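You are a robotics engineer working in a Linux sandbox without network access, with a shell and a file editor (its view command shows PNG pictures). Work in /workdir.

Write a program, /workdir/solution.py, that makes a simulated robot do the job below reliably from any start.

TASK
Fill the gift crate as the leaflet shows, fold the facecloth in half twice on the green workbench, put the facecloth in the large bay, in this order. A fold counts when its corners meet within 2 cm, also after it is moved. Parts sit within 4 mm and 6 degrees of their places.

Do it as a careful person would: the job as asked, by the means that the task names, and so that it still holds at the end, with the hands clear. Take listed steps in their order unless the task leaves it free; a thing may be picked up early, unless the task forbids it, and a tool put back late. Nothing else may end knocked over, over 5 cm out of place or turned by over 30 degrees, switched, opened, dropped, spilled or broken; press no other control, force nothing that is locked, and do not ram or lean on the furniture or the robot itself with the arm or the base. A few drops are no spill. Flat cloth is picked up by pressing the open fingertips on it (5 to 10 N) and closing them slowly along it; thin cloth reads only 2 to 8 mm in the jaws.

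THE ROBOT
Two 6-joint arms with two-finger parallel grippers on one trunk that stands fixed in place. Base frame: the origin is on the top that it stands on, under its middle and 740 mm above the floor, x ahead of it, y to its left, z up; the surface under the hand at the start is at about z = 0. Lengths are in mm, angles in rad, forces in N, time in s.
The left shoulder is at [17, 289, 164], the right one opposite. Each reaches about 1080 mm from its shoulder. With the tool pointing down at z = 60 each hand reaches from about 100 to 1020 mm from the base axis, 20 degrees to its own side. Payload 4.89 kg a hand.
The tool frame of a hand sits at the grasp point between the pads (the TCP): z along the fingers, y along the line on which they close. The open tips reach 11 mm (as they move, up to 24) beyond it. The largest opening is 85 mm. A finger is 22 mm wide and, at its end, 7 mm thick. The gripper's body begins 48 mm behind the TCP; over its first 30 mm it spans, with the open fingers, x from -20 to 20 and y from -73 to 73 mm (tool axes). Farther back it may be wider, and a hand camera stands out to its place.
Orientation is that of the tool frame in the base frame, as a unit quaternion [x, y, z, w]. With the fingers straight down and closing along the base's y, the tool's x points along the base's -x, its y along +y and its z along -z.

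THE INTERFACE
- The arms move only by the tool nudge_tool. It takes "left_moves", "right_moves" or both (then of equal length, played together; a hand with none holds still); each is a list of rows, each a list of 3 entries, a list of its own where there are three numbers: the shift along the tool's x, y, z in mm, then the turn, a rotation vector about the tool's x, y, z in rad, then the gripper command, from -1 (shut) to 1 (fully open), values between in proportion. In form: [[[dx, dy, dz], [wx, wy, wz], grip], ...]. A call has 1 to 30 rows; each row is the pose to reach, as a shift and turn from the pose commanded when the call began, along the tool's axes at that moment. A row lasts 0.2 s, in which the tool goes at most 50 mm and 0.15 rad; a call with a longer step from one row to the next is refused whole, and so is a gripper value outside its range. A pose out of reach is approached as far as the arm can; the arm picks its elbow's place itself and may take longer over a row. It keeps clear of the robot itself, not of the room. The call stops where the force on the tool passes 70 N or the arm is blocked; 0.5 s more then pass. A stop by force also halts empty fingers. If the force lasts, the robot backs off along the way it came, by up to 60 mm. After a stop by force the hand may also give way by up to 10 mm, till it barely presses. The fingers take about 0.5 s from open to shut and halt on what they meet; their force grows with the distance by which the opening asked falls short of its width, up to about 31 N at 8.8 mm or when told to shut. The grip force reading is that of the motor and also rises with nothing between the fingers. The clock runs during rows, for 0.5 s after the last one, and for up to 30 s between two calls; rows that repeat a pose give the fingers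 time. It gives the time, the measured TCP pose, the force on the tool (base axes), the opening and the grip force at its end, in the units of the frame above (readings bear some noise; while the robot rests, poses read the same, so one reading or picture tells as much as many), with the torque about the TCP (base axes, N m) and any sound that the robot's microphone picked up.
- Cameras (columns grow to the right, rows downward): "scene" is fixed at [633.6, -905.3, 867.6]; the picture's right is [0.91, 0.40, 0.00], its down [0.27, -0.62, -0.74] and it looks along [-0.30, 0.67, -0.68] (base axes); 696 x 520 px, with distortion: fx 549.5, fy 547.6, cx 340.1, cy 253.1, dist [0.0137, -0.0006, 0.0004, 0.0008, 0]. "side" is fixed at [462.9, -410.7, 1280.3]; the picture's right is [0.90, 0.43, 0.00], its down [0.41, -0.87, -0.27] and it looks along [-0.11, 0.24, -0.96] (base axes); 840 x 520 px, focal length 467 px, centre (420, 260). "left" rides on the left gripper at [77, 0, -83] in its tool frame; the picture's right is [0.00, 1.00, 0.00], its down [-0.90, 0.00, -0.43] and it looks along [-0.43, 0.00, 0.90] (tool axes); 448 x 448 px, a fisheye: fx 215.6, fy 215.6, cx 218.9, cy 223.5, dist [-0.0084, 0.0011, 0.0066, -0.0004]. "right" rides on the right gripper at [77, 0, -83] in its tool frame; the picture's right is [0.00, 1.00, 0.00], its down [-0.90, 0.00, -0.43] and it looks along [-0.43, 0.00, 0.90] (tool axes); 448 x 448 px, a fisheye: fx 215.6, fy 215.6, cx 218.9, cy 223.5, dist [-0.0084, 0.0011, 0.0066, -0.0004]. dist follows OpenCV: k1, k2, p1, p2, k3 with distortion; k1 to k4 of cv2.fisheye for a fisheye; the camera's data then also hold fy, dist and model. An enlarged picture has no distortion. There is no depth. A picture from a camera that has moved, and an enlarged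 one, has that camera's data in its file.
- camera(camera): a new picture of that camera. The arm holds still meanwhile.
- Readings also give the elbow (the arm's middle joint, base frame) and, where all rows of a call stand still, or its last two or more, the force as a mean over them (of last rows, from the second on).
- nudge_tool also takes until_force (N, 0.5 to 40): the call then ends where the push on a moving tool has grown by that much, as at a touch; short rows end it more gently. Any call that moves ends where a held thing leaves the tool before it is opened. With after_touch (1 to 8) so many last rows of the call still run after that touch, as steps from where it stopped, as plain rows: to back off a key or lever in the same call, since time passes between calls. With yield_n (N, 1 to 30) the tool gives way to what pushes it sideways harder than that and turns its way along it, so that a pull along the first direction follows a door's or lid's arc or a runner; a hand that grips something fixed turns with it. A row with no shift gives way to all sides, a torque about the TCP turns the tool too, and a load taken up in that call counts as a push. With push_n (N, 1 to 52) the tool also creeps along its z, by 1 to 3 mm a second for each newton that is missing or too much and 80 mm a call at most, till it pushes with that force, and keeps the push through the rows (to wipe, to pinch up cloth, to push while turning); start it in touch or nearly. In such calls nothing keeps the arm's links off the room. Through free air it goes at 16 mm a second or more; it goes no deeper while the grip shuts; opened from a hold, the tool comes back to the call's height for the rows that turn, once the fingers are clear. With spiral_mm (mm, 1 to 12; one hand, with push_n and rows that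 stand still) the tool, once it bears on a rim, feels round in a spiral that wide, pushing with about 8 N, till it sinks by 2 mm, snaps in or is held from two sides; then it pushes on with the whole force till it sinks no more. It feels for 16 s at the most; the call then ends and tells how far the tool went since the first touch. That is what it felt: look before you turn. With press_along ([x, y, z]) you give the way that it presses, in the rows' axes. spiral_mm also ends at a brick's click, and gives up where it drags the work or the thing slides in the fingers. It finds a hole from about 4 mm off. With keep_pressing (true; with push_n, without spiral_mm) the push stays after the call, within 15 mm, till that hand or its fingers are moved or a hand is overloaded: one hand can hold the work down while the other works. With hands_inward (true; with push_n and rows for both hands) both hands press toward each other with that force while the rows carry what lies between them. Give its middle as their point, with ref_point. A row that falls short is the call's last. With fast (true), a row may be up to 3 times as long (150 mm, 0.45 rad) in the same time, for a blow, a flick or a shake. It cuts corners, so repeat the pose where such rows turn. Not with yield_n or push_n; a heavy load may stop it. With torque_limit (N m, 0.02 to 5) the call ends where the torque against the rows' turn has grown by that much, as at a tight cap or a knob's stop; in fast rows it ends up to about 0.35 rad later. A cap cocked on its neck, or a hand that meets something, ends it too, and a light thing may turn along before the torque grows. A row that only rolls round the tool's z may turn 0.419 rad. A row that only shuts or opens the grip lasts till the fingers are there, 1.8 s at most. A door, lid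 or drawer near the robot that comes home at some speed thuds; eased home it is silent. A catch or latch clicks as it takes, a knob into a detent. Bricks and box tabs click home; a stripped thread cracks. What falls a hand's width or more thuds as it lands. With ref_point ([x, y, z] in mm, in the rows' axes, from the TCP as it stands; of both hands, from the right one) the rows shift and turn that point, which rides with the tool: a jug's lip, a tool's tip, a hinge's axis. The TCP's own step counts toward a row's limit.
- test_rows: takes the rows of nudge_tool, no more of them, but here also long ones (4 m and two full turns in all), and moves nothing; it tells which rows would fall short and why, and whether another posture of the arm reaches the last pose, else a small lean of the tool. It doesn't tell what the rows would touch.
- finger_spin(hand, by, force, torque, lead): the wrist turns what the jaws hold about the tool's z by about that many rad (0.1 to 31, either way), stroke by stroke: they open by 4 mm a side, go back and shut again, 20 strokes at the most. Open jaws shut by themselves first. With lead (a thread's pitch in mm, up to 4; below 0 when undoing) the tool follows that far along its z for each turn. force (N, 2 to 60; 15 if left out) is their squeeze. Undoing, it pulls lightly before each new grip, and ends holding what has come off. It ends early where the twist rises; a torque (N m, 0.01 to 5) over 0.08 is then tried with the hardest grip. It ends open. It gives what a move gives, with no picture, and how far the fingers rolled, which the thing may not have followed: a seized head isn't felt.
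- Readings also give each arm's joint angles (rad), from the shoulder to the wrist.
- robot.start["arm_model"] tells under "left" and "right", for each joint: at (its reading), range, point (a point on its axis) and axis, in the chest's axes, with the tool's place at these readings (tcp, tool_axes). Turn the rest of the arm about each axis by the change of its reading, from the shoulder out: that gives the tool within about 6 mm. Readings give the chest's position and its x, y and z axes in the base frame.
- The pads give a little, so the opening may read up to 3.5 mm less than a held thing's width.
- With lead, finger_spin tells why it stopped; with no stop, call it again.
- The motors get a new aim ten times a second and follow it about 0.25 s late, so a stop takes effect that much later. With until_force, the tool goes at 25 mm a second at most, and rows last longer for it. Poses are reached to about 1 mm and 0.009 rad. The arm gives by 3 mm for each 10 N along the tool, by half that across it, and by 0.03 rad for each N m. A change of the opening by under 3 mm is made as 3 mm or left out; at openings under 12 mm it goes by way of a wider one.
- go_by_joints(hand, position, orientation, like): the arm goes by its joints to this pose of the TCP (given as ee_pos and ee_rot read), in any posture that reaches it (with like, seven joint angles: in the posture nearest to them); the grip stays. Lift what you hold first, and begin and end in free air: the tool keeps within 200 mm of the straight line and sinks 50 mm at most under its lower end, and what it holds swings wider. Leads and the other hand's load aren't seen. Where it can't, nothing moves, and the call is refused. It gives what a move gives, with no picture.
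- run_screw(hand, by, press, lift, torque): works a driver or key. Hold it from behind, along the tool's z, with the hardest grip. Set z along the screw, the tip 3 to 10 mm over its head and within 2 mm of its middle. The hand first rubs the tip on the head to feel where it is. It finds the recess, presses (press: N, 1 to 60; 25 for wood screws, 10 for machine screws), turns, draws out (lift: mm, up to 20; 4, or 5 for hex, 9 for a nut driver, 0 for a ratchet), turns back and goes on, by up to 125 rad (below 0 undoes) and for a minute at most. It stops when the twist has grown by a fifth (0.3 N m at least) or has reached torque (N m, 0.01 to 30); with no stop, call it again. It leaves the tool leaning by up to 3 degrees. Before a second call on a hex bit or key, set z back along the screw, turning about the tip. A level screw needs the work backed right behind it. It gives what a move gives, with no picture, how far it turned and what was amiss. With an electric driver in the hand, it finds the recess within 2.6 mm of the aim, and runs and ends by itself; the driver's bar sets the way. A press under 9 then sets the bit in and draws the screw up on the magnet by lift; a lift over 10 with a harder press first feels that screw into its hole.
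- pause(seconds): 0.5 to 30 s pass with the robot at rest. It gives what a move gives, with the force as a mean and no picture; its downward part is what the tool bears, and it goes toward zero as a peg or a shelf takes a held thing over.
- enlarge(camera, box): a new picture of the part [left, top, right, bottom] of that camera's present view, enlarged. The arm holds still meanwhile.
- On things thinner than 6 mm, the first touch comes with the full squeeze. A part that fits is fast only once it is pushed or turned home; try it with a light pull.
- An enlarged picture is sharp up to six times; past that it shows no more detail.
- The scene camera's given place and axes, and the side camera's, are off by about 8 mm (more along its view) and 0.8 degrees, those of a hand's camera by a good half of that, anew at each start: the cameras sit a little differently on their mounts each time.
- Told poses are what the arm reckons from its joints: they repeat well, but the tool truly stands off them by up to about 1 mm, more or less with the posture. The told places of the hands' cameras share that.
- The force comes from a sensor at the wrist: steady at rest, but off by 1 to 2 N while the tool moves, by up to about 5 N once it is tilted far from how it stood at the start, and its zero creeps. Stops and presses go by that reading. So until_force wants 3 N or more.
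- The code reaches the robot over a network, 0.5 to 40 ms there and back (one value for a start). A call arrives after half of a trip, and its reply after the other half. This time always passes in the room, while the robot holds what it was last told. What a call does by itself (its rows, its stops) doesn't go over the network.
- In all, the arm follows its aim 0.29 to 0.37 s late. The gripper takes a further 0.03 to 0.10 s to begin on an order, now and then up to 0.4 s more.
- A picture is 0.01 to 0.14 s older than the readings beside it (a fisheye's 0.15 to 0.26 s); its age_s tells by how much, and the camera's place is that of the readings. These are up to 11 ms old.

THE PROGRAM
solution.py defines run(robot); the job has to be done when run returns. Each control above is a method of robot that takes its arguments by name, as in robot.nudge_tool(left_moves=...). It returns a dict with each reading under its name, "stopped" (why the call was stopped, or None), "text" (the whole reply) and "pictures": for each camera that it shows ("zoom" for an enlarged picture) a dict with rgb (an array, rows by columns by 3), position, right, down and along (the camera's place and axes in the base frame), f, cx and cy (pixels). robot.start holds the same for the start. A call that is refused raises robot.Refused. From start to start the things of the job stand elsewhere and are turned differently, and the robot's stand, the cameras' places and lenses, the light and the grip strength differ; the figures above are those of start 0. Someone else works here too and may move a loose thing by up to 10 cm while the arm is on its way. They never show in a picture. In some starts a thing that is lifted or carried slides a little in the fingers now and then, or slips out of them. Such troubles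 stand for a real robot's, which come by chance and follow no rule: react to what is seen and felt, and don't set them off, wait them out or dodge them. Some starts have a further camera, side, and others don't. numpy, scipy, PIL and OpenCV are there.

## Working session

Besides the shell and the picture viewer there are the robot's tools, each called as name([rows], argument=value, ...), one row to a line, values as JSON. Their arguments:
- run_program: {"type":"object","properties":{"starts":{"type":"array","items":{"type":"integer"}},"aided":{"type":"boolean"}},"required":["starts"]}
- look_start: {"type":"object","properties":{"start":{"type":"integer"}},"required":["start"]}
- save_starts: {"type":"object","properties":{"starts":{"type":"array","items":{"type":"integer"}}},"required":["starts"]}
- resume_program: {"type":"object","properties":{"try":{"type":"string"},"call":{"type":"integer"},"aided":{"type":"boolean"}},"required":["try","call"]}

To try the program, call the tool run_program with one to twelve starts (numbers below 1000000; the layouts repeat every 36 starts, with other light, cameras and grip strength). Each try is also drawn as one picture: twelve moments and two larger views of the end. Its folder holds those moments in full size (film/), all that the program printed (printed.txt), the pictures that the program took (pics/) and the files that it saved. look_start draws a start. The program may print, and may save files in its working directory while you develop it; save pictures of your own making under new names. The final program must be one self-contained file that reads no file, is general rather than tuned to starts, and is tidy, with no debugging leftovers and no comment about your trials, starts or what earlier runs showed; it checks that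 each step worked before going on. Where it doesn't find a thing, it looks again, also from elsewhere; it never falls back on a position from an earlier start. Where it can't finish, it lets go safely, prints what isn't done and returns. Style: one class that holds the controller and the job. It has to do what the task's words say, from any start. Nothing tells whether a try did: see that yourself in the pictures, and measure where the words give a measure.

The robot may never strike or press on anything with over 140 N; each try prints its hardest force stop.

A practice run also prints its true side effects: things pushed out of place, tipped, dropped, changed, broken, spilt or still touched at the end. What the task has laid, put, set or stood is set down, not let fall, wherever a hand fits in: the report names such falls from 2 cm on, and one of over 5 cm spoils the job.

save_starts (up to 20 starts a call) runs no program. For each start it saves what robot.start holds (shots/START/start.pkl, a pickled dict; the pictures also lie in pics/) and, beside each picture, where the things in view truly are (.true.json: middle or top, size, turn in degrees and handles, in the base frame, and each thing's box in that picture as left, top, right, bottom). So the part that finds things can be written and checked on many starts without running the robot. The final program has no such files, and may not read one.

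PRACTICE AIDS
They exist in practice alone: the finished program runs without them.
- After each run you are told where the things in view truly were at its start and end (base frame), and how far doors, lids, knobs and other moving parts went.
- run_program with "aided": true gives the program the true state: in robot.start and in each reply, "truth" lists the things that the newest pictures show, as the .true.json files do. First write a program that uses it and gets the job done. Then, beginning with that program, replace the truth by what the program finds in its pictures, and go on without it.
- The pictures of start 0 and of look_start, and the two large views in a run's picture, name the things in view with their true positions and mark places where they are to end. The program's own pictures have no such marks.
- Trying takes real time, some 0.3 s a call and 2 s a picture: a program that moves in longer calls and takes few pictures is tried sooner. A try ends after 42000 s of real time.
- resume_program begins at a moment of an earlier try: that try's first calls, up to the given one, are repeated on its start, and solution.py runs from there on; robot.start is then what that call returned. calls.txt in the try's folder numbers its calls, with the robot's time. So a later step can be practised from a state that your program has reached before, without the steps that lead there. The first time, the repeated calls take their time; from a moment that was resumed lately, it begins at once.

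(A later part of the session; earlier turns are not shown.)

View /workdir/view/a.png

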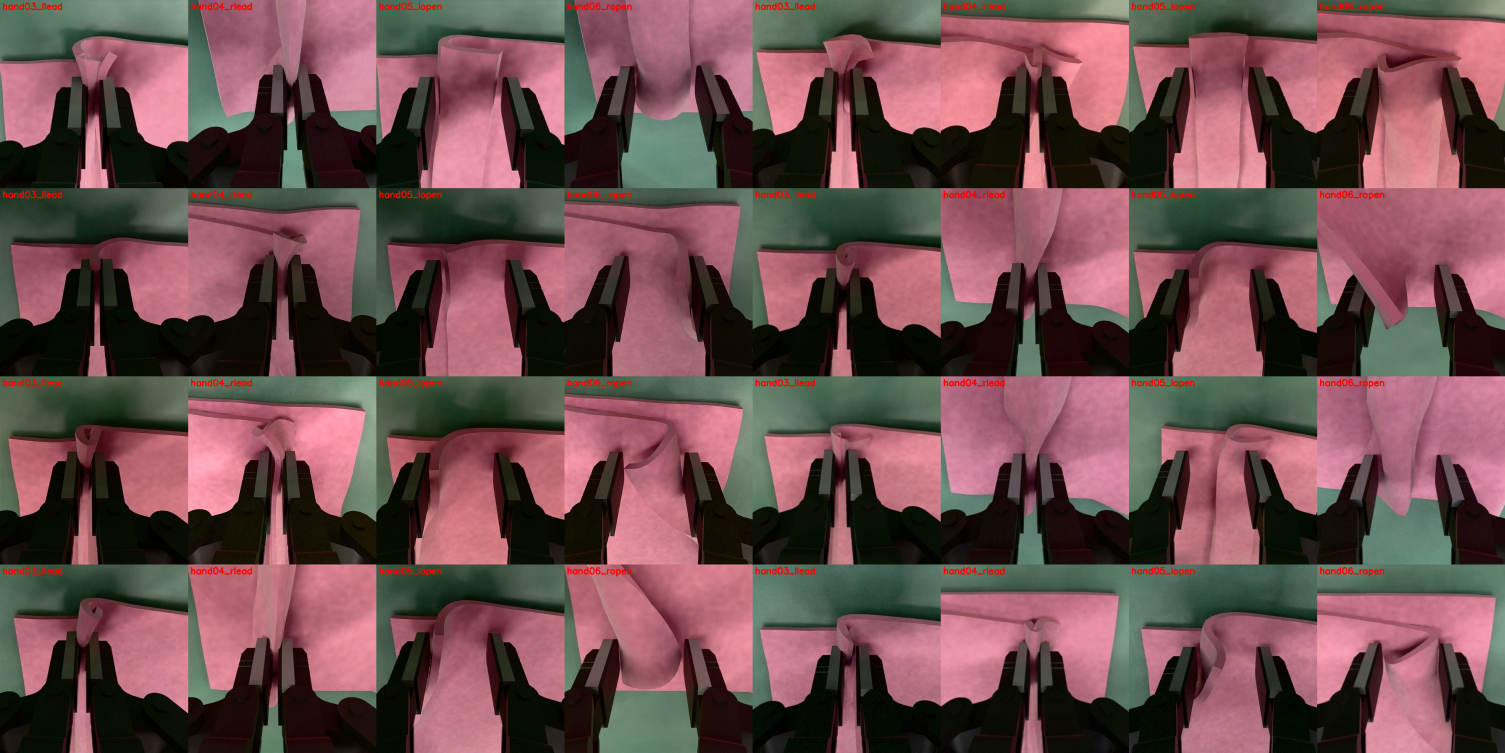

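```bash
cd /workdir; wc -l parts/*.py exp/*.py; cat parts/00_head.py; cat parts/40_cloth.py
```

```text
    75 parts/00_head.py
   328 parts/10_motion.py
   117 parts/20_camera.py
   175 parts/25_fit.py
   160 parts/27_find.py
   149 parts/30_scene.py
   431 parts/35_parts.py
   587 parts/40_cloth.py
    23 parts/90_job.py
    73 exp/c1.py
    11 exp/c10.py
    39 exp/c11.py
    34 exp/c12.py
    39 exp/c13.py
    31 exp/c14.py
    18 exp/c15.py
    15 exp/c16.py
    13 exp/c17.py
    20 exp/c18.py
    20 exp/c19.py
    22 exp/c2.py
    29 exp/c20.py
    14 exp/c3.py
    10 exp/c4.py
    22 exp/c5.py
    13 exp/c6.py
    10 exp/c7.py
    35 exp/c8.py
    17 exp/c9.py
    52 exp/d1.py
   131 exp/debug.py
     9 exp/e1.py
    15 exp/e2.py
     7 exp/e3.py
    16 exp/e4.py
    94 exp/lib0.py
     2 exp/state.py
     2 exp/state_020_90.py
  2858 total
"""Fill the gift crate, fold the facecloth in half twice and lay it in the large bay.

A pose is [x, y, z, lean_x, lean_y, yaw]: the tool points straight down, is turned by yaw
about the vertical and then leant by the level rotation vector (lean_x, lean_y).
Lengths are in mm, angles in rad, forces in N.
"""
import itertools

import cv2
import numpy as np
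from scipy import ndimage
from scipy.optimize import least_squares
from scipy.spatial.distance import cdist
from scipy.spatial.transform import Rotation

HANDS = ("left", "right")
UP = np.array([0.0, 0.0, 1.0])
TOOL_DOWN = np.diag([-1.0, 1.0, -1.0])
FULL_GAP = 85.0

MOUNT_SLACK = (5.0, 5.0, 8.0, 0.01, 0.01, 0.01)
SLACK_FREE = (30.0, 30.0, 10.0, 0.2, 0.2, 0.4)
SLACK_NEAR = (5.0, 5.0, 3.0, 0.05, 0.05, 0.1)
SLACK_FIXED = (0.3, 0.3, 0.3, 0.003, 0.003, 0.003)
SLACK_LEVEL = (30.0, 30.0, 0.01, 1e-4, 1e-4, 0.3)
SLACK_RESTING = (10.0, 10.0, 0.2, 0.002, 0.002, 0.2)
SLACK_COARSE = (30.0, 30.0, 5.0, 0.01, 0.01, 0.3)

NAMES = {"long": "long divider", "short": "short divider", "pink": "pink bottle", "teal": "teal flask",
         "orange": "orange bottle", "purple": "purple jar", "blue": "blue bottle"}

# Hue, its spread and the least saturation.
COLOURS = {"wood": (42.0, 12.5, 0.25), "brown": (20.0, 10.0, 0.28), "orange": (24.0, 9.0, 0.58),
           "bench": (132.0, 34.0, 0.08), "teal": (177.0, 11.0, 0.45), "blue": (218.0, 16.0, 0.4),
           "purple": (272.0, 20.0, 0.3), "pink": (342.0, 20.0, 0.18), "white": (0.0, 180.0, 0.0)}

BOARD_TOP = 8.0
CRATE_HALF = (126.0, 129.0, 20.0)
CRATE_FLOOR, SLOT_TOP, CRATE_RIM = 5.0, 36.5, 40.0
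DIVIDERS = {"long": (122.5, 2.0, 18.0), "short": (22.5, 2.0, 18.0)}
# Radius, heights of shoulder and neck, radius of the cap, whole height.
BOTTLES = {"pink": (19.2, 52.0, 62.0, 10.1, 84.0), "teal": (20.0, 71.0, 79.0, 12.0, 96.0),
           "orange": (19.8, 59.5, 67.0, 16.7, 86.0), "purple": (20.5, 39.0, 41.5, 20.3, 56.0),
           "blue": (19.5, 52.0, 61.0, 13.8, 78.0)}
# The leaflet's steps: each part with its place in the crate, x towards the large bay, and its turn.
STEPS = ([("long", -72.0, 0.0, np.pi / 2)] + [("short", -97.0, y, 0.0) for y in (-75.0, -25.0, 25.0, 75.0)]
         + [(kind, -97.0, 50.0 * bay - 100.0, 0.0) for bay, kind in enumerate(("pink", "teal", "orange", "purple", "blue"))])
LEAFLET_HALF = 210.0
LEAFLET_FACE = ((96.0, 2.0), (-45.0, 265.0))
CLOTH_SIDE = 300.0
# A pinch: the opening it starts with, and how far it lies from the side and from the held edge of the cloth.
PINCH_GAP, PINCH_ASIDE, PINCH_INSET = 50.0, 24.0, 46.0
RELEASE_GAP = 34.0
P = dict(gap1=50.0, reach1=38.0, aside1=24.0, tilt1=0.001, push1=7.0, flap1=50.0, high1=14.5, tilt4=0.001, shift=11.0, aside2=24.0, aside3=22.0, reach2=36.0, flap2=19.0, high2=24.0, gap2=50.0, push2=7.0, tilt2=0.25, reach3=62.0, tilt3=0.26, gap3=78.0, push3=16.0)


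class Job:
    """The controller of both arms and the job that they do."""

    def __init__(self, robot):
        self.robot = robot
        self.start = robot.start
        self.now = dict(robot.start)
        self.gap = {hand: FULL_GAP for hand in HANDS}
        self.mount = {hand: np.zeros(6) for hand in HANDS}
        self.lens = {hand: self.lens_in_tool(hand) for hand in HANDS}
        self.gain = {hand: np.ones(3) for hand in HANDS}
        self.held = {hand: None for hand in HANDS}
        self.things = {}
        self.bench = np.zeros((0, 2), np.float32)
        self.cloth = None
        self.lane = None
        self.seated = []
        self.tried = []
        self.obstacles = {"mast": self.rings([(z, 36.0) for z in np.arange(0.0, 1000.0, 40.0)])[::3]}

    # ------------------------------------------------------------------ seeing the cloth

    def find_cloth(self):
        """The middle of the cloth, searched for from one place after another."""
        for eye in ((480.0, 330.0), (560.0, 150.0), (420.0, 520.0), (520.0, -80.0)):
            self.travel("left", self.over("left", eye, 540.0, 0.0, 0.3), gap=FULL_GAP)
            view = self.look("left")
            self.widen_bench(view)
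            for pixels in self.blobs(view, "pink", 7000.0, 150000.0):
                return self.on_level(view, pixels.mean(axis=0), 10.0) * [1.0, 1.0, 0.0]
        raise RuntimeError("the facecloth was not found")

    def cloth_outline(self, view, level):
        """The outline of the cloth on a level, anticlockwise in steps of 2 mm; None unless the view shows all of it."""
        pink = cv2.resize(self.shade(view, "pink"), None, fx=2, fy=2, interpolation=cv2.INTER_LINEAR) > 0.5
        contours = cv2.findContours(cv2.morphologyEx(pink.astype(np.uint8), cv2.MORPH_OPEN, np.ones((3, 3))),
                                    cv2.RETR_EXTERNAL, cv2.CHAIN_APPROX_NONE)[0]
        if not contours:
            return None
        outline = self.on_level(view, (max(contours, key=cv2.contourArea)[:, 0] - 0.5) / 2, level)
        area = cv2.contourArea(outline[:, :2].astype(np.float32), True)
        if abs(area) < 7000.0 or not self.visible(view, outline).all():
            return None
        outline = ndimage.gaussian_filter1d(outline[::int(np.sign(area))], 1.5, axis=0, mode="wrap") * [1.0, 1.0, 0.0]
        closed = np.r_[outline, outline[:1]]
        run = np.r_[0.0, np.cumsum(np.linalg.norm(np.diff(closed, axis=0), axis=1))]
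        return np.stack([np.interp(np.arange(0.0, run[-1], 2.0), run, column) for column in closed.T], axis=1)

    def see_cloth(self, half=230.0, level=4.0):
        """Look at the cloth from above and give its outline."""
        for _ in range(4):
            middle = self.find_cloth() if self.cloth is None else self.cloth
            eyes = [middle + [x, 0.0, z] for z in (500.0, 440.0) for x in (0.0, -60.0, 60.0, -120.0)]
            views = self.look_from("left", eyes, self.patch(middle, half, half), 0.0)
            outline = self.cloth_outline(views[0], level) if views else None
            self.cloth = None if outline is None else (outline.min(axis=0) + outline.max(axis=0)) / 2
            if outline is not None and np.linalg.norm(self.cloth - middle) < 70.0:
                return outline
            half = 270.0
        raise RuntimeError("the facecloth cannot be made out")

    def tip(self, outline, index):
        """An outline at one of its places: the lines to both sides, and how much it looks like a corner of the cloth."""
        sides, crookedness = {}, 0.0
        for sense in (1, -1):
            points = outline[(index + sense * np.arange(3, 24)) % len(outline)]
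            way = np.linalg.svd(points - points.mean(axis=0), full_matrices=False)[2][0]
            sides[sense] = way * np.sign(way @ (points[-1] - points[0]))
            crookedness += np.std(points @ np.cross(UP, way))
        angle = (self.bearing(sides[-1]) - self.bearing(sides[1])) % (2 * np.pi)
        return {"index": index, "point": outline[index], "sides": sides, "angle": angle,
                "merit": -abs(angle - np.pi / 2) - 0.3 * crookedness}

    @staticmethod
    def inner_angles(outline):
        angles = 0.0
        for steps in (6, 14):
            ahead, behind = np.roll(outline, -steps, axis=0) - outline, np.roll(outline, steps, axis=0) - outline
            angles = angles + (np.arctan2(behind[:, 1], behind[:, 0]) - np.arctan2(ahead[:, 1], ahead[:, 0])) % (2 * np.pi) / 2
        return angles

    def cloth_tips(self, outline):
        """The pointed places of an outline, the likeliest corner first."""
        angles = self.inner_angles(outline)
        indices = np.flatnonzero((angles == ndimage.minimum_filter1d(angles, 21, mode="wrap")) & (angles < 2.45))
        return sorted((self.tip(outline, index) for index in indices), key=lambda tip: -tip["merit"])

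    def neighbours(self, outline):
        """Pairs of places that may be the two ends of one edge, the likeliest first; the outline runs from the one to the other.

        A hem that lies free is as long as the cloth is wide, and has no notch where other folds come over it.
        """
        tips, pairs, notches = self.cloth_tips(outline), [], np.maximum(self.inner_angles(outline) - np.pi - 0.2, 0.0)
        ends = list(itertools.permutations(tips, 2))
        ends += [(tip, self.tip(outline, (tip["index"] + sense * 125) % len(outline)))[::sense] for tip in tips[:2] for sense in (1, -1)]
        for first, second in ends:
            steps = np.arange(1 + (second["index"] - first["index"]) % len(outline))
            if 130.0 < np.linalg.norm(second["point"] - first["point"]) < CLOTH_SIDE + 25.0:
                worse, better = sorted((first["merit"], second["merit"]))
                pairs.append((0.7 * worse + 1.5 * better - abs(2.0 * len(steps) - CLOTH_SIDE) / 70.0
                              - 2.0 * notches[(first["index"] + steps) % len(outline)].max(), first, second))
        return [pair[1:] for pair in sorted(pairs, key=lambda pair: -pair[0])]

    @staticmethod
    def rectangle(outline):
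        """The places where an outline comes nearest to the corners of its bounding rectangle, and how well it fills that."""
        points = outline[:, :2].astype(np.float32)
        frame = cv2.minAreaRect(points)
        indices = np.sort(cdist(cv2.boxPoints(frame), points).argmin(axis=1))
        return outline[indices], cv2.contourArea(points) / np.prod(frame[1])

    # ------------------------------------------------------------------ handling the cloth with both hands

    def pinch_place(self, tip, sense):
        """Where the fingers pinch near a tip, and the way along the held edge, which leaves the tip in this sense."""
        along = tip["sides"][sense]
        inward = self.turn(UP * sense * np.arctan2(PINCH_INSET, PINCH_ASIDE) * min(tip["angle"] / (np.pi / 2), 1.0)) @ along
        return tip["point"] + np.hypot(PINCH_ASIDE, PINCH_INSET) * inward, along

    def pinch_pose(self, hand, place, along, lean, tilt, flip=0):
        """The pose with the shut fingertips at a place, closing across a way, leant and then tilted."""
        axes = self.turn([*tilt, 0.0]) @ self.axes(self.at(place, None, self.bearing(along) + flip * np.pi, lean))
        return self.pose_of(hand, place - self.tip_reach(0.0) * axes[:, 2], axes)

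    def cloth_room(self, hand, pose):
        """The clearance of a hand that works the cloth; its wrist, which lies low when it tilts, keeps well off the things."""
        return self.clearance(hand, pose, PINCH_GAP - 8.0, spare=20.0)

    def leans(self, hand, place, along, free):
        """The leans that a hand may take: to pinch, or where its tilt is not free, only such as keep its fingertips level."""
        leans = [np.zeros(2)] + [self.lean_to(along, angle) for angle in (0.15, -0.15, 0.3, -0.3, 0.45, -0.45, 0.6, -0.6)]
        if free and place[2] > 50.0:
            leans += [self.lean_to(place - self.base(hand), angle) for angle in (0.15, 0.3, 0.45, 0.6)]
        if free and place[2] > 0.0:
            leans += [lean + self.lean_to(np.cross(UP, along), tilt) for lean in leans[:7] for tilt in (0.25, -0.25)]
        return leans

    def stance(self, places, flips):
        """Poses of the hands for these places, ways and tilts, leant as little as will do; None if no lean helps."""
        options = [[(lean @ lean, hand, self.pinch_pose(hand, place, along, lean, tilt, flips[hand]), {}) for lean in self.leans(hand, place, along, not tilt.any())]
                   for hand, (place, along, tilt) in places.items()]
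        for choice in sorted(itertools.product(*options), key=lambda choice: sum(option[0] for option in choice)):
            for _, hand, pose, known in choice:
                if not known:
                    known.update(clear=self.cloth_room(hand, pose) > 5.0, arm=self.arm_spheres(hand, pose, PINCH_GAP))
            if all(option[3]["clear"] for option in choice) and (len(choice) < 2 or self.spheres_apart(choice[0][3]["arm"], choice[1][3]["arm"]) > 32.0):
                return {hand: pose for _, hand, pose, _ in choice}
        return None

    def stances(self, stations, flips):
        """The stances at a row of stations; None unless they and the ways between them are clear."""
        found = []
        for places in stations:
            found.append(self.stance(places, flips))
            if found[-1] is None:
                return None
        for before, after in zip(found, found[1:]):
            if any(abs(after[hand][5] - pose[5]) > np.pi for hand, pose in before.items()):
                return None
            for share in (0.25, 0.5, 0.75):
                poses = {hand: pose + share * (after[hand] - pose) for hand, pose in before.items()}
                if (min(self.cloth_room(hand, pose) for hand, pose in poses.items()) < 2.0
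                        or (len(poses) > 1 and self.arms_apart(poses, PINCH_GAP) < 24.0)):
                    return None
        return found

    def edge(self, corners):
        """The edge from one corner to the next, as its middle and heading; ahead of it, to its left, lies the cloth."""
        return np.r_[(corners[0][:2] + corners[1][:2]) / 2, self.bearing(corners[1] - corners[0])]

    def by_edge(self, edge, along=0.0, ahead=0.0, height=0.0):
        return np.r_[edge[:2], height] + along * self.heading(edge[2]) + ahead * self.heading(edge[2] + np.pi / 2)

    def moved_edge(self, edge, along=0.0, ahead=0.0, turn=0.0):
        return np.r_[self.by_edge(edge, along, ahead)[:2], edge[2] + turn]

    def blend(self, first, second, share):
        return first + share * (np.r_[second[:2], self.wrap(second[2], first[2])] - first)

    def station(self, offsets, edge, ahead, height, tilt=0.0):
        """The places of hands at these offsets along an edge, so far ahead of it and above it, with the fingertips swung ahead by the tilts."""
        return {hand: (self.by_edge(edge, offset, ahead, height), -np.copysign(1.0, offset) * self.heading(edge[2]),
                       self.lean_to(self.heading(edge[2] + np.pi / 2), angle))
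                for (hand, offset), angle in zip(offsets.items(), np.broadcast_to(tilt, len(offsets)))}

    def plan_lead(self, stations, holding=False):
        """Stances for a row of stations, with the hands turned as they hold the cloth or else so that they lean least; None if there are none."""
< truncated lines 284-473 >
....0, 0.0), (start, 14.0, 90.0), (start, 60.0, 110.0), (self.blend(start, end, 0.6), 0.0, 170.0), *self.release_path(end, 0.0, 25.0)]
                for stances in itertools.islice(self.steady_leads([self.station({"left": 0.0}, *stop) for stop in path]), 1):
                    yield {"stances": stances, "inward": inward}

    def tug(self, outline, outward):
        """Peel the top layer up at a tip and draw it over the rest, which opens a fold and brings the cloth into the lane."""
        plan = self.begin_lead(self.tug_plans(outline, outward), PINCH_GAP)
        self.touch(plan["stances"][0])
        self.work_jaws(["left"], 0.0, plan["inward"], push_n=6.0)
        self.carry(plan["stances"][2:4], 18.0)
        self.lay_down(plan["stances"][4:])
        self.cloth = self.by_edge(self.lane, 0.0, CLOTH_SIDE / 2)

    def let_cloth_go(self):
        """Set the cloth down on the bare bench, wherever the hands have got to with it, and take them off it."""
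        poses = {hand: self.pose(hand) for hand in HANDS if self.gap[hand] == 0.0}
        if poses:
            way = self.by_edge(self.lane, 0.0, CLOTH_SIDE / 2) - np.mean(list(poses.values()), axis=0)[:3]
            for share in (0.0, 0.3, 0.6, 1.0):
                low = {hand: self.at(pose[:3] + share * way, 55.0, pose[5]) for hand, pose in poses.items()}
                if all(self.clearance(hand, pose) > 10.0 for hand, pose in low.items()):
                    break
            self.drive({hand: [self.at(low[hand], max(pose[2], 120.0), pose[5], pose[3:5]), low[hand]] for hand, pose in poses.items()}, step=22.0)
            self.set_gap(list(poses), PINCH_GAP, rows=2)
        for hand in HANDS:
            if self.pose(hand)[2] < 130.0:
                self.move(hand, self.at(self.pose(hand), 150.0, self.pose(hand)[5]), step=25.0)

    def corner_near(self, view, guess, outward, level=4.0):
        """The outermost point of the cloth in a level direction, near a guess; None if no corner is seen there."""
        span = np.arange(-55.0, 56.0)
        points = guess + np.stack(np.broadcast_arrays(span[:, None], span[None, :], level), axis=-1)
        pink = ndimage.binary_opening(self.sample(self.shade(view, "pink"), self.project(view, points)) > 0.5, np.ones((3, 3)))
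        if not 0.02 < pink.mean() < 0.75:
            return None
        corner = points[pink][np.argsort(points[pink] @ outward)[-8:]].mean(axis=0) * [1.0, 1.0, 0.0]
        return corner if np.abs(corner - guess).max() < 50.0 and self.visible(view, corner + self.patch(0.0, 8.0, 8.0)).all() else None

    def see_ends(self, hands, ends, level, within):
        """The ends of an edge of the cloth, as these hands see them near where they are expected; one that is hidden goes by the other."""
        edge, shifts = self.edge(ends), []
        for hand, end, sign in zip(hands, ends, (-1.0, 1.0)):
            found = self.corner_near(self.look(hand, end, 60.0), end, self.by_edge(edge, sign, -1.0) - self.by_edge(edge), level)
            shifts.append(None if found is None or np.linalg.norm(found - end) > within else found - end)
        self.report("ends", ends, shifts)
        seen = [shift for shift in shifts if shift is not None]
        if not seen:
            self.cloth = None
            raise RuntimeError("the facecloth does not lie as it did")
        return ends + [seen[0] if shift is None else shift for shift in shifts]

    def ahead_of(self, line, width, depth):
        """The corners of cloth that lies ahead of a line, from the edge on that line on."""
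        return np.array([self.by_edge(line, along * width / 2, ahead * depth) for along, ahead in ((-1, 0), (1, 0), (1, 1), (-1, 1))])

    def free_hem(self, outline):
        """The ends of the far hem, if the cloth is spread and that hem lies free; else None."""
        if cv2.contourArea(outline[:, :2].astype(np.float32)) > 0.64 * CLOTH_SIDE**2:
            for first, second in itertools.permutations([tip for tip in self.cloth_tips(outline) if tip["merit"] > -0.45], 2):
                hem, run = second["point"] - first["point"], 2.0 * ((second["index"] - first["index"]) % len(outline))
                if CLOTH_SIDE - 15.0 < np.linalg.norm(hem) and run < CLOTH_SIDE + 16.0 and self.unit(hem) @ self.heading(self.lane[2] + np.pi / 2) > 0.85:
                    return np.array([first["point"], second["point"]])
        return None

    def hem_stations(self, stops):
        half = CLOTH_SIDE / 2 - P["aside1"] - 1.0
        return [self.station({"left": -half, "right": half}, *stop) for stop in stops]

    def return_path(self, hem):
        """Stations that bring the held hem back onto the lower one, a little towards its near end: in the second fold it lies inside, and gains."""
        line = self.moved_edge(hem, -P["shift"])
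        return self.hem_stations([(line, 115.0, 88.0), (line, P["flap1"] + 20.0, 50.0), *self.release_path(line, P["flap1"], P["high1"], -1.0)])

    def return_stances(self, ends):
        stances = self.plan_lead(self.return_path(self.edge(ends)), holding=True)
        if stances is None:
            raise RuntimeError("the hands cannot lay the hem down")
        return stances

    def landing_path(self, line):
        """Stations that lay the lower half of the hanging cloth down from a line."""
        hanging = CLOTH_SIDE - P["reach1"] - 5.0
        return self.hem_stations([(line, ahead, hanging + rise) for ahead, rise in ((-8.0, 50.0), (-10.0, 6.0), (90.0, -38.0), (140.0, -95.0), (145.0, -145.0))])

    def first_folds(self, ends):
        """Plans to lift the cloth by the hem between these ends, lay its lower half down from a line and bring the hem back to that."""
        start, reach, half = self.edge(ends[::-1]), P["gap1"] / 2 - P["reach1"], np.linalg.norm(ends[1] - ends[0]) / 2 - P["aside1"]
        for line in self.strips:
            path = [(start, reach, 0.0), (start, reach, 90.0), (self.blend(start, line, 0.33), -10.0, 190.0), (self.blend(start, line, 0.67), -10.0, 270.0)]
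            stances = self.plan_lead([self.station({"left": -half, "right": half}, *stop) for stop in path] + self.landing_path(line) + self.return_path(line))
            if stances:
                yield {"stances": stances, "line": line}

    def land(self, line, stances):
        """Lay the lower half of the hanging cloth down until its hem lies straight, near enough to a line; gives that hem's ends."""
        aim = line
        for _ in range(4):
            self.carry(stances, 18.0)
            ends = self.see_ends(HANDS, self.ahead_of(line, CLOTH_SIDE, 0.0)[:2], 4.0, 48.0)
            if np.linalg.norm(ends[1] - ends[0]) > CLOTH_SIDE - 14.0 and self.strip_fits(self.edge(ends)):
                return ends
            aim = aim + np.clip(line - self.edge(ends), -15.0, 15.0) * [1.0, 1.0, 0.0]
            stances = self.plan_lead(self.landing_path(aim)[2::-2] + self.landing_path(aim)[1:], holding=True) or []
            if not stances:
                break
        raise RuntimeError("the lower hem does not come to lie as it should")

    def first_fold(self, ends):
        """Fold the cloth to a strip; gives the ends of its lower hem."""
        plan = self.begin_lead(self.first_folds(ends), P["gap1"])
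        stances = plan["stances"]
        shifts = self.see_ends(HANDS[::-1], ends, 4.0, 16.0) - ends
        self.touch({hand: self.shifted(stances[0][hand], shift) for hand, shift in zip(HANDS[::-1], shifts)})
        self.work_jaws(HANDS, 0.0, self.heading(self.edge(ends)[2] + np.pi / 2), push_n=P["push1"])
        self.carry(stances[1:2])
        self.carry(stances[2:5])
        lower = self.land(plan["line"], stances[5:9])
        self.carry(self.return_stances(lower)[:2], 14.0)
        lower = self.see_ends(HANDS, lower, 4.0, 14.0)
        self.lay_down(self.return_stances(lower)[1:])
        self.cloth = self.by_edge(self.edge(lower), 0.0, CLOTH_SIDE / 4)
        return lower

    def second_folds(self, corners, gain):
        """Plans to lead the far end of the strip in an arc onto its near end, where the upper layer stands out by a gain. Its hems run from the first corner to the second."""
        width = np.linalg.norm(corners[2] + corners[3] - corners[0] - corners[1]) / 2
        goal, start = (self.moved_edge(np.r_[end[:2], self.bearing(corners[1] - corners[0]) + np.pi / 2], width / 2) for end in corners[:2])
        offsets, reach, flap = {"left": width / 2 - P["aside3"], "right": P["aside2"] - width / 2}, P["reach2"], P["flap2"] + gain
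        path = [(start, reach - P["gap2"] / 2, 0.0), (start, reach - P["gap2"] / 2, 80.0), (start, reach + 20.0, 45.0), (start, 95.0, 88.0), (start, 155.0, 106.0),
                (start, 215.0, 90.0), (goal, -flap - 20.0, 58.0), *self.release_path(goal, -flap, P["high2"])]
        for stances in itertools.islice(self.steady_leads([self.station(offsets, *stop, P["tilt2"]) for stop in path]), 2):
            yield {"stances": stances, "line": self.moved_edge(goal, turn=np.pi)}

    def close_corner(self, corners, number, level):
        """A corner of the cloth, seen from close above."""
        outward = sum(self.unit(corners[number] - corners[(number + step) % 4]) for step in (1, -1))
        eyes = [corners[number] + out * outward + UP * height for height in (210.0, 260.0) for out in (0.0, 30.0, -30.0)]
        views = self.look_from("left", eyes, self.patch(corners[number], 60.0, 60.0), 0.0)
        corner = self.corner_near(views[0], corners[number], outward, level) if views else None
        if corner is None or np.linalg.norm(corner - corners[number]) > 25.0:
            self.cloth = None
            raise RuntimeError("the facecloth does not lie as it did")
        return corner

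    def second_fold(self, corners, lower):
        """Fold the strip in half, given the corners of its lower hem; gives the line along which its ends lie."""
        corners = np.array([self.close_corner(corners, number, 8.0) for number in (0, 1)] + list(corners[2:]))
        way = self.unit(corners[0] - corners[1])
        self.report("hem", corners[:2], np.linalg.norm(corners[1] - corners[0]), (corners[:2] - lower) @ way, (corners[:2] - lower) @ np.cross(UP, way))
        plan = self.begin_lead(self.second_folds(corners, float(np.clip((corners[0] - lower[0]) @ way, 0.0, 22.0))), P["gap2"])
        stances = plan["stances"]
        self.touch(stances[0])
        self.work_jaws(HANDS, 0.0, way, push_n=P["push2"])
        self.carry(stances[2:4], 16.0)
        self.carry(stances[4:7], 16.0)
        self.lay_down(stances[7:])
        self.cloth = self.by_edge(plan["line"], 0.0, CLOTH_SIDE / 4)
        return plan["line"]

    def folds_shown(self, outline):
        """How many neat folds an outline shows, 0 for cloth that lies flat; None for any other shape."""
        corners, fill = self.rectangle(outline)
        sides = np.sort(np.linalg.norm(corners - np.roll(corners, 1, axis=0), axis=1))
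        if sides[0] > 277.0 and fill > 0.93:
            return 0
        if sides[0] > 120.0 and sides[1] < 156.0 and sides[1] - sides[0] < 17.0 and sides[2] > 280.0 and fill > 0.91:
            return 1
        if sides[0] > 118.0 and sides[3] < 175.0 and fill > 0.85:
            return 2
        return None

    def facing(self, outline, way):
        """The corners of the cloth, beginning with those of the edge that faces a way."""
        corners = self.rectangle(outline)[0]
        return np.roll(corners, -np.argmax((corners + np.roll(corners, -1, axis=0)) @ way), axis=0)

    def fold_cloth(self):
        """Spread the cloth and fold it twice; a fold that does not come out neat is opened again. Gives the line of the last fold's ends."""
        lines, failures, doubled = [], 0, 0
        for attempt in range(40):
            self.park("right")
            outline = self.see_cloth(level=(4.0, 8.0, 15.0)[len(lines)])
            shown = self.folds_shown(outline) if failures < 2 else None
            open_side = -sum(self.heading(line[2] + np.pi / 2) for line in lines)
            try:
                if shown == len(lines) == 2:
                    return lines[1]
                if shown == len(lines) == 1:
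                    corners = self.facing(outline, open_side)
                    lines.append(self.fold(corners, self.second_folds(corners), P["gap2"], 8.0))
                elif shown == 0:
                    corners = self.facing(outline, self.heading(self.lane[2] + np.pi / 2))
                    lines = [self.fold(corners, self.first_folds(corners), P["gap1"], 4.0)]
                elif lines or doubled > 2 or failures > 2:
                    outward, lines, doubled = open_side if lines else self.heading(2.4 * attempt), [], 0
                    self.tug(outline, outward)
                else:
                    doubled = doubled + 1 if cv2.contourArea(outline[:, :2].astype(np.float32)) < 0.6 * CLOTH_SIDE**2 else 0
                    self.spread(outline)
                failures = 0
            except RuntimeError:
                failures += 1
                self.let_cloth_go()
        raise RuntimeError("the facecloth could not be folded neatly")

    def put_away_plans(self, corners):
        """Plans to take the folded cloth by the crease between its first two corners and trail it over the left wall into the large bay."""
        crate, start = self.things["crate"], self.moved_edge(self.edge(corners), 0.0, P["reach3"])
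        wall = np.r_[self.placed(crate, [27.0, CRATE_HALF[1], 0.0])[:2], self.bearing(crate["axes"][:, 0])]
        entry, open_place = self.moved_edge(wall, 0.0, 65.0), self.moved_edge(start, 0.0, -P["gap3"] / 2)
        path = [(open_place, 0.0, 0.0), (open_place, 0.0, 90.0), (start, -8.0, 28.0), (self.blend(start, entry, 0.5), 0.0, 30.0), (entry, 0.0, 36.0),
                (wall, 30.0, 64.0), (wall, -20.0, 66.0), (wall, -65.0, 52.0), (wall, -105.0, 36.0),
                (wall, -145.0, CRATE_FLOOR + 23.0), (wall, -152.0, CRATE_FLOOR + 37.0), (wall, -152.0, 120.0)]
        for hand in HANDS:
            stations = [self.station({hand: 0.0}, *stop, P["tilt3"]) for stop in path]
            yield from ({"stances": stances} for stances in itertools.islice(self.steady_leads(stations), 3))

    def put_away(self, corners):
        """The inner fingertip holds the folded cloth down while the outer one turns its crease up against it; then it is trailed into the bay."""
        stances = self.begin_lead(self.put_away_plans(corners), P["gap3"])["stances"]
        hand, = stances[0]
        self.see_ends((hand, hand), corners[:2], 15.0, 16.0)
        self.touch(stances[0])
        self.work_jaws([hand], 0.0, self.heading(self.edge(corners)[2] + np.pi / 2), push_n=P["push3"])
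        self.carry(stances[2:5], 14.0)
        self.carry(stances[5:9], 12.0)
        self.carry(stances[9:10], 12.0)
        self.set_gap(hand, 44.0, rows=3)
        self.lead(stances[10:], 16.0)
        self.cloth = self.placed(self.things["crate"], [27.0, 0.0, 0.0])
```

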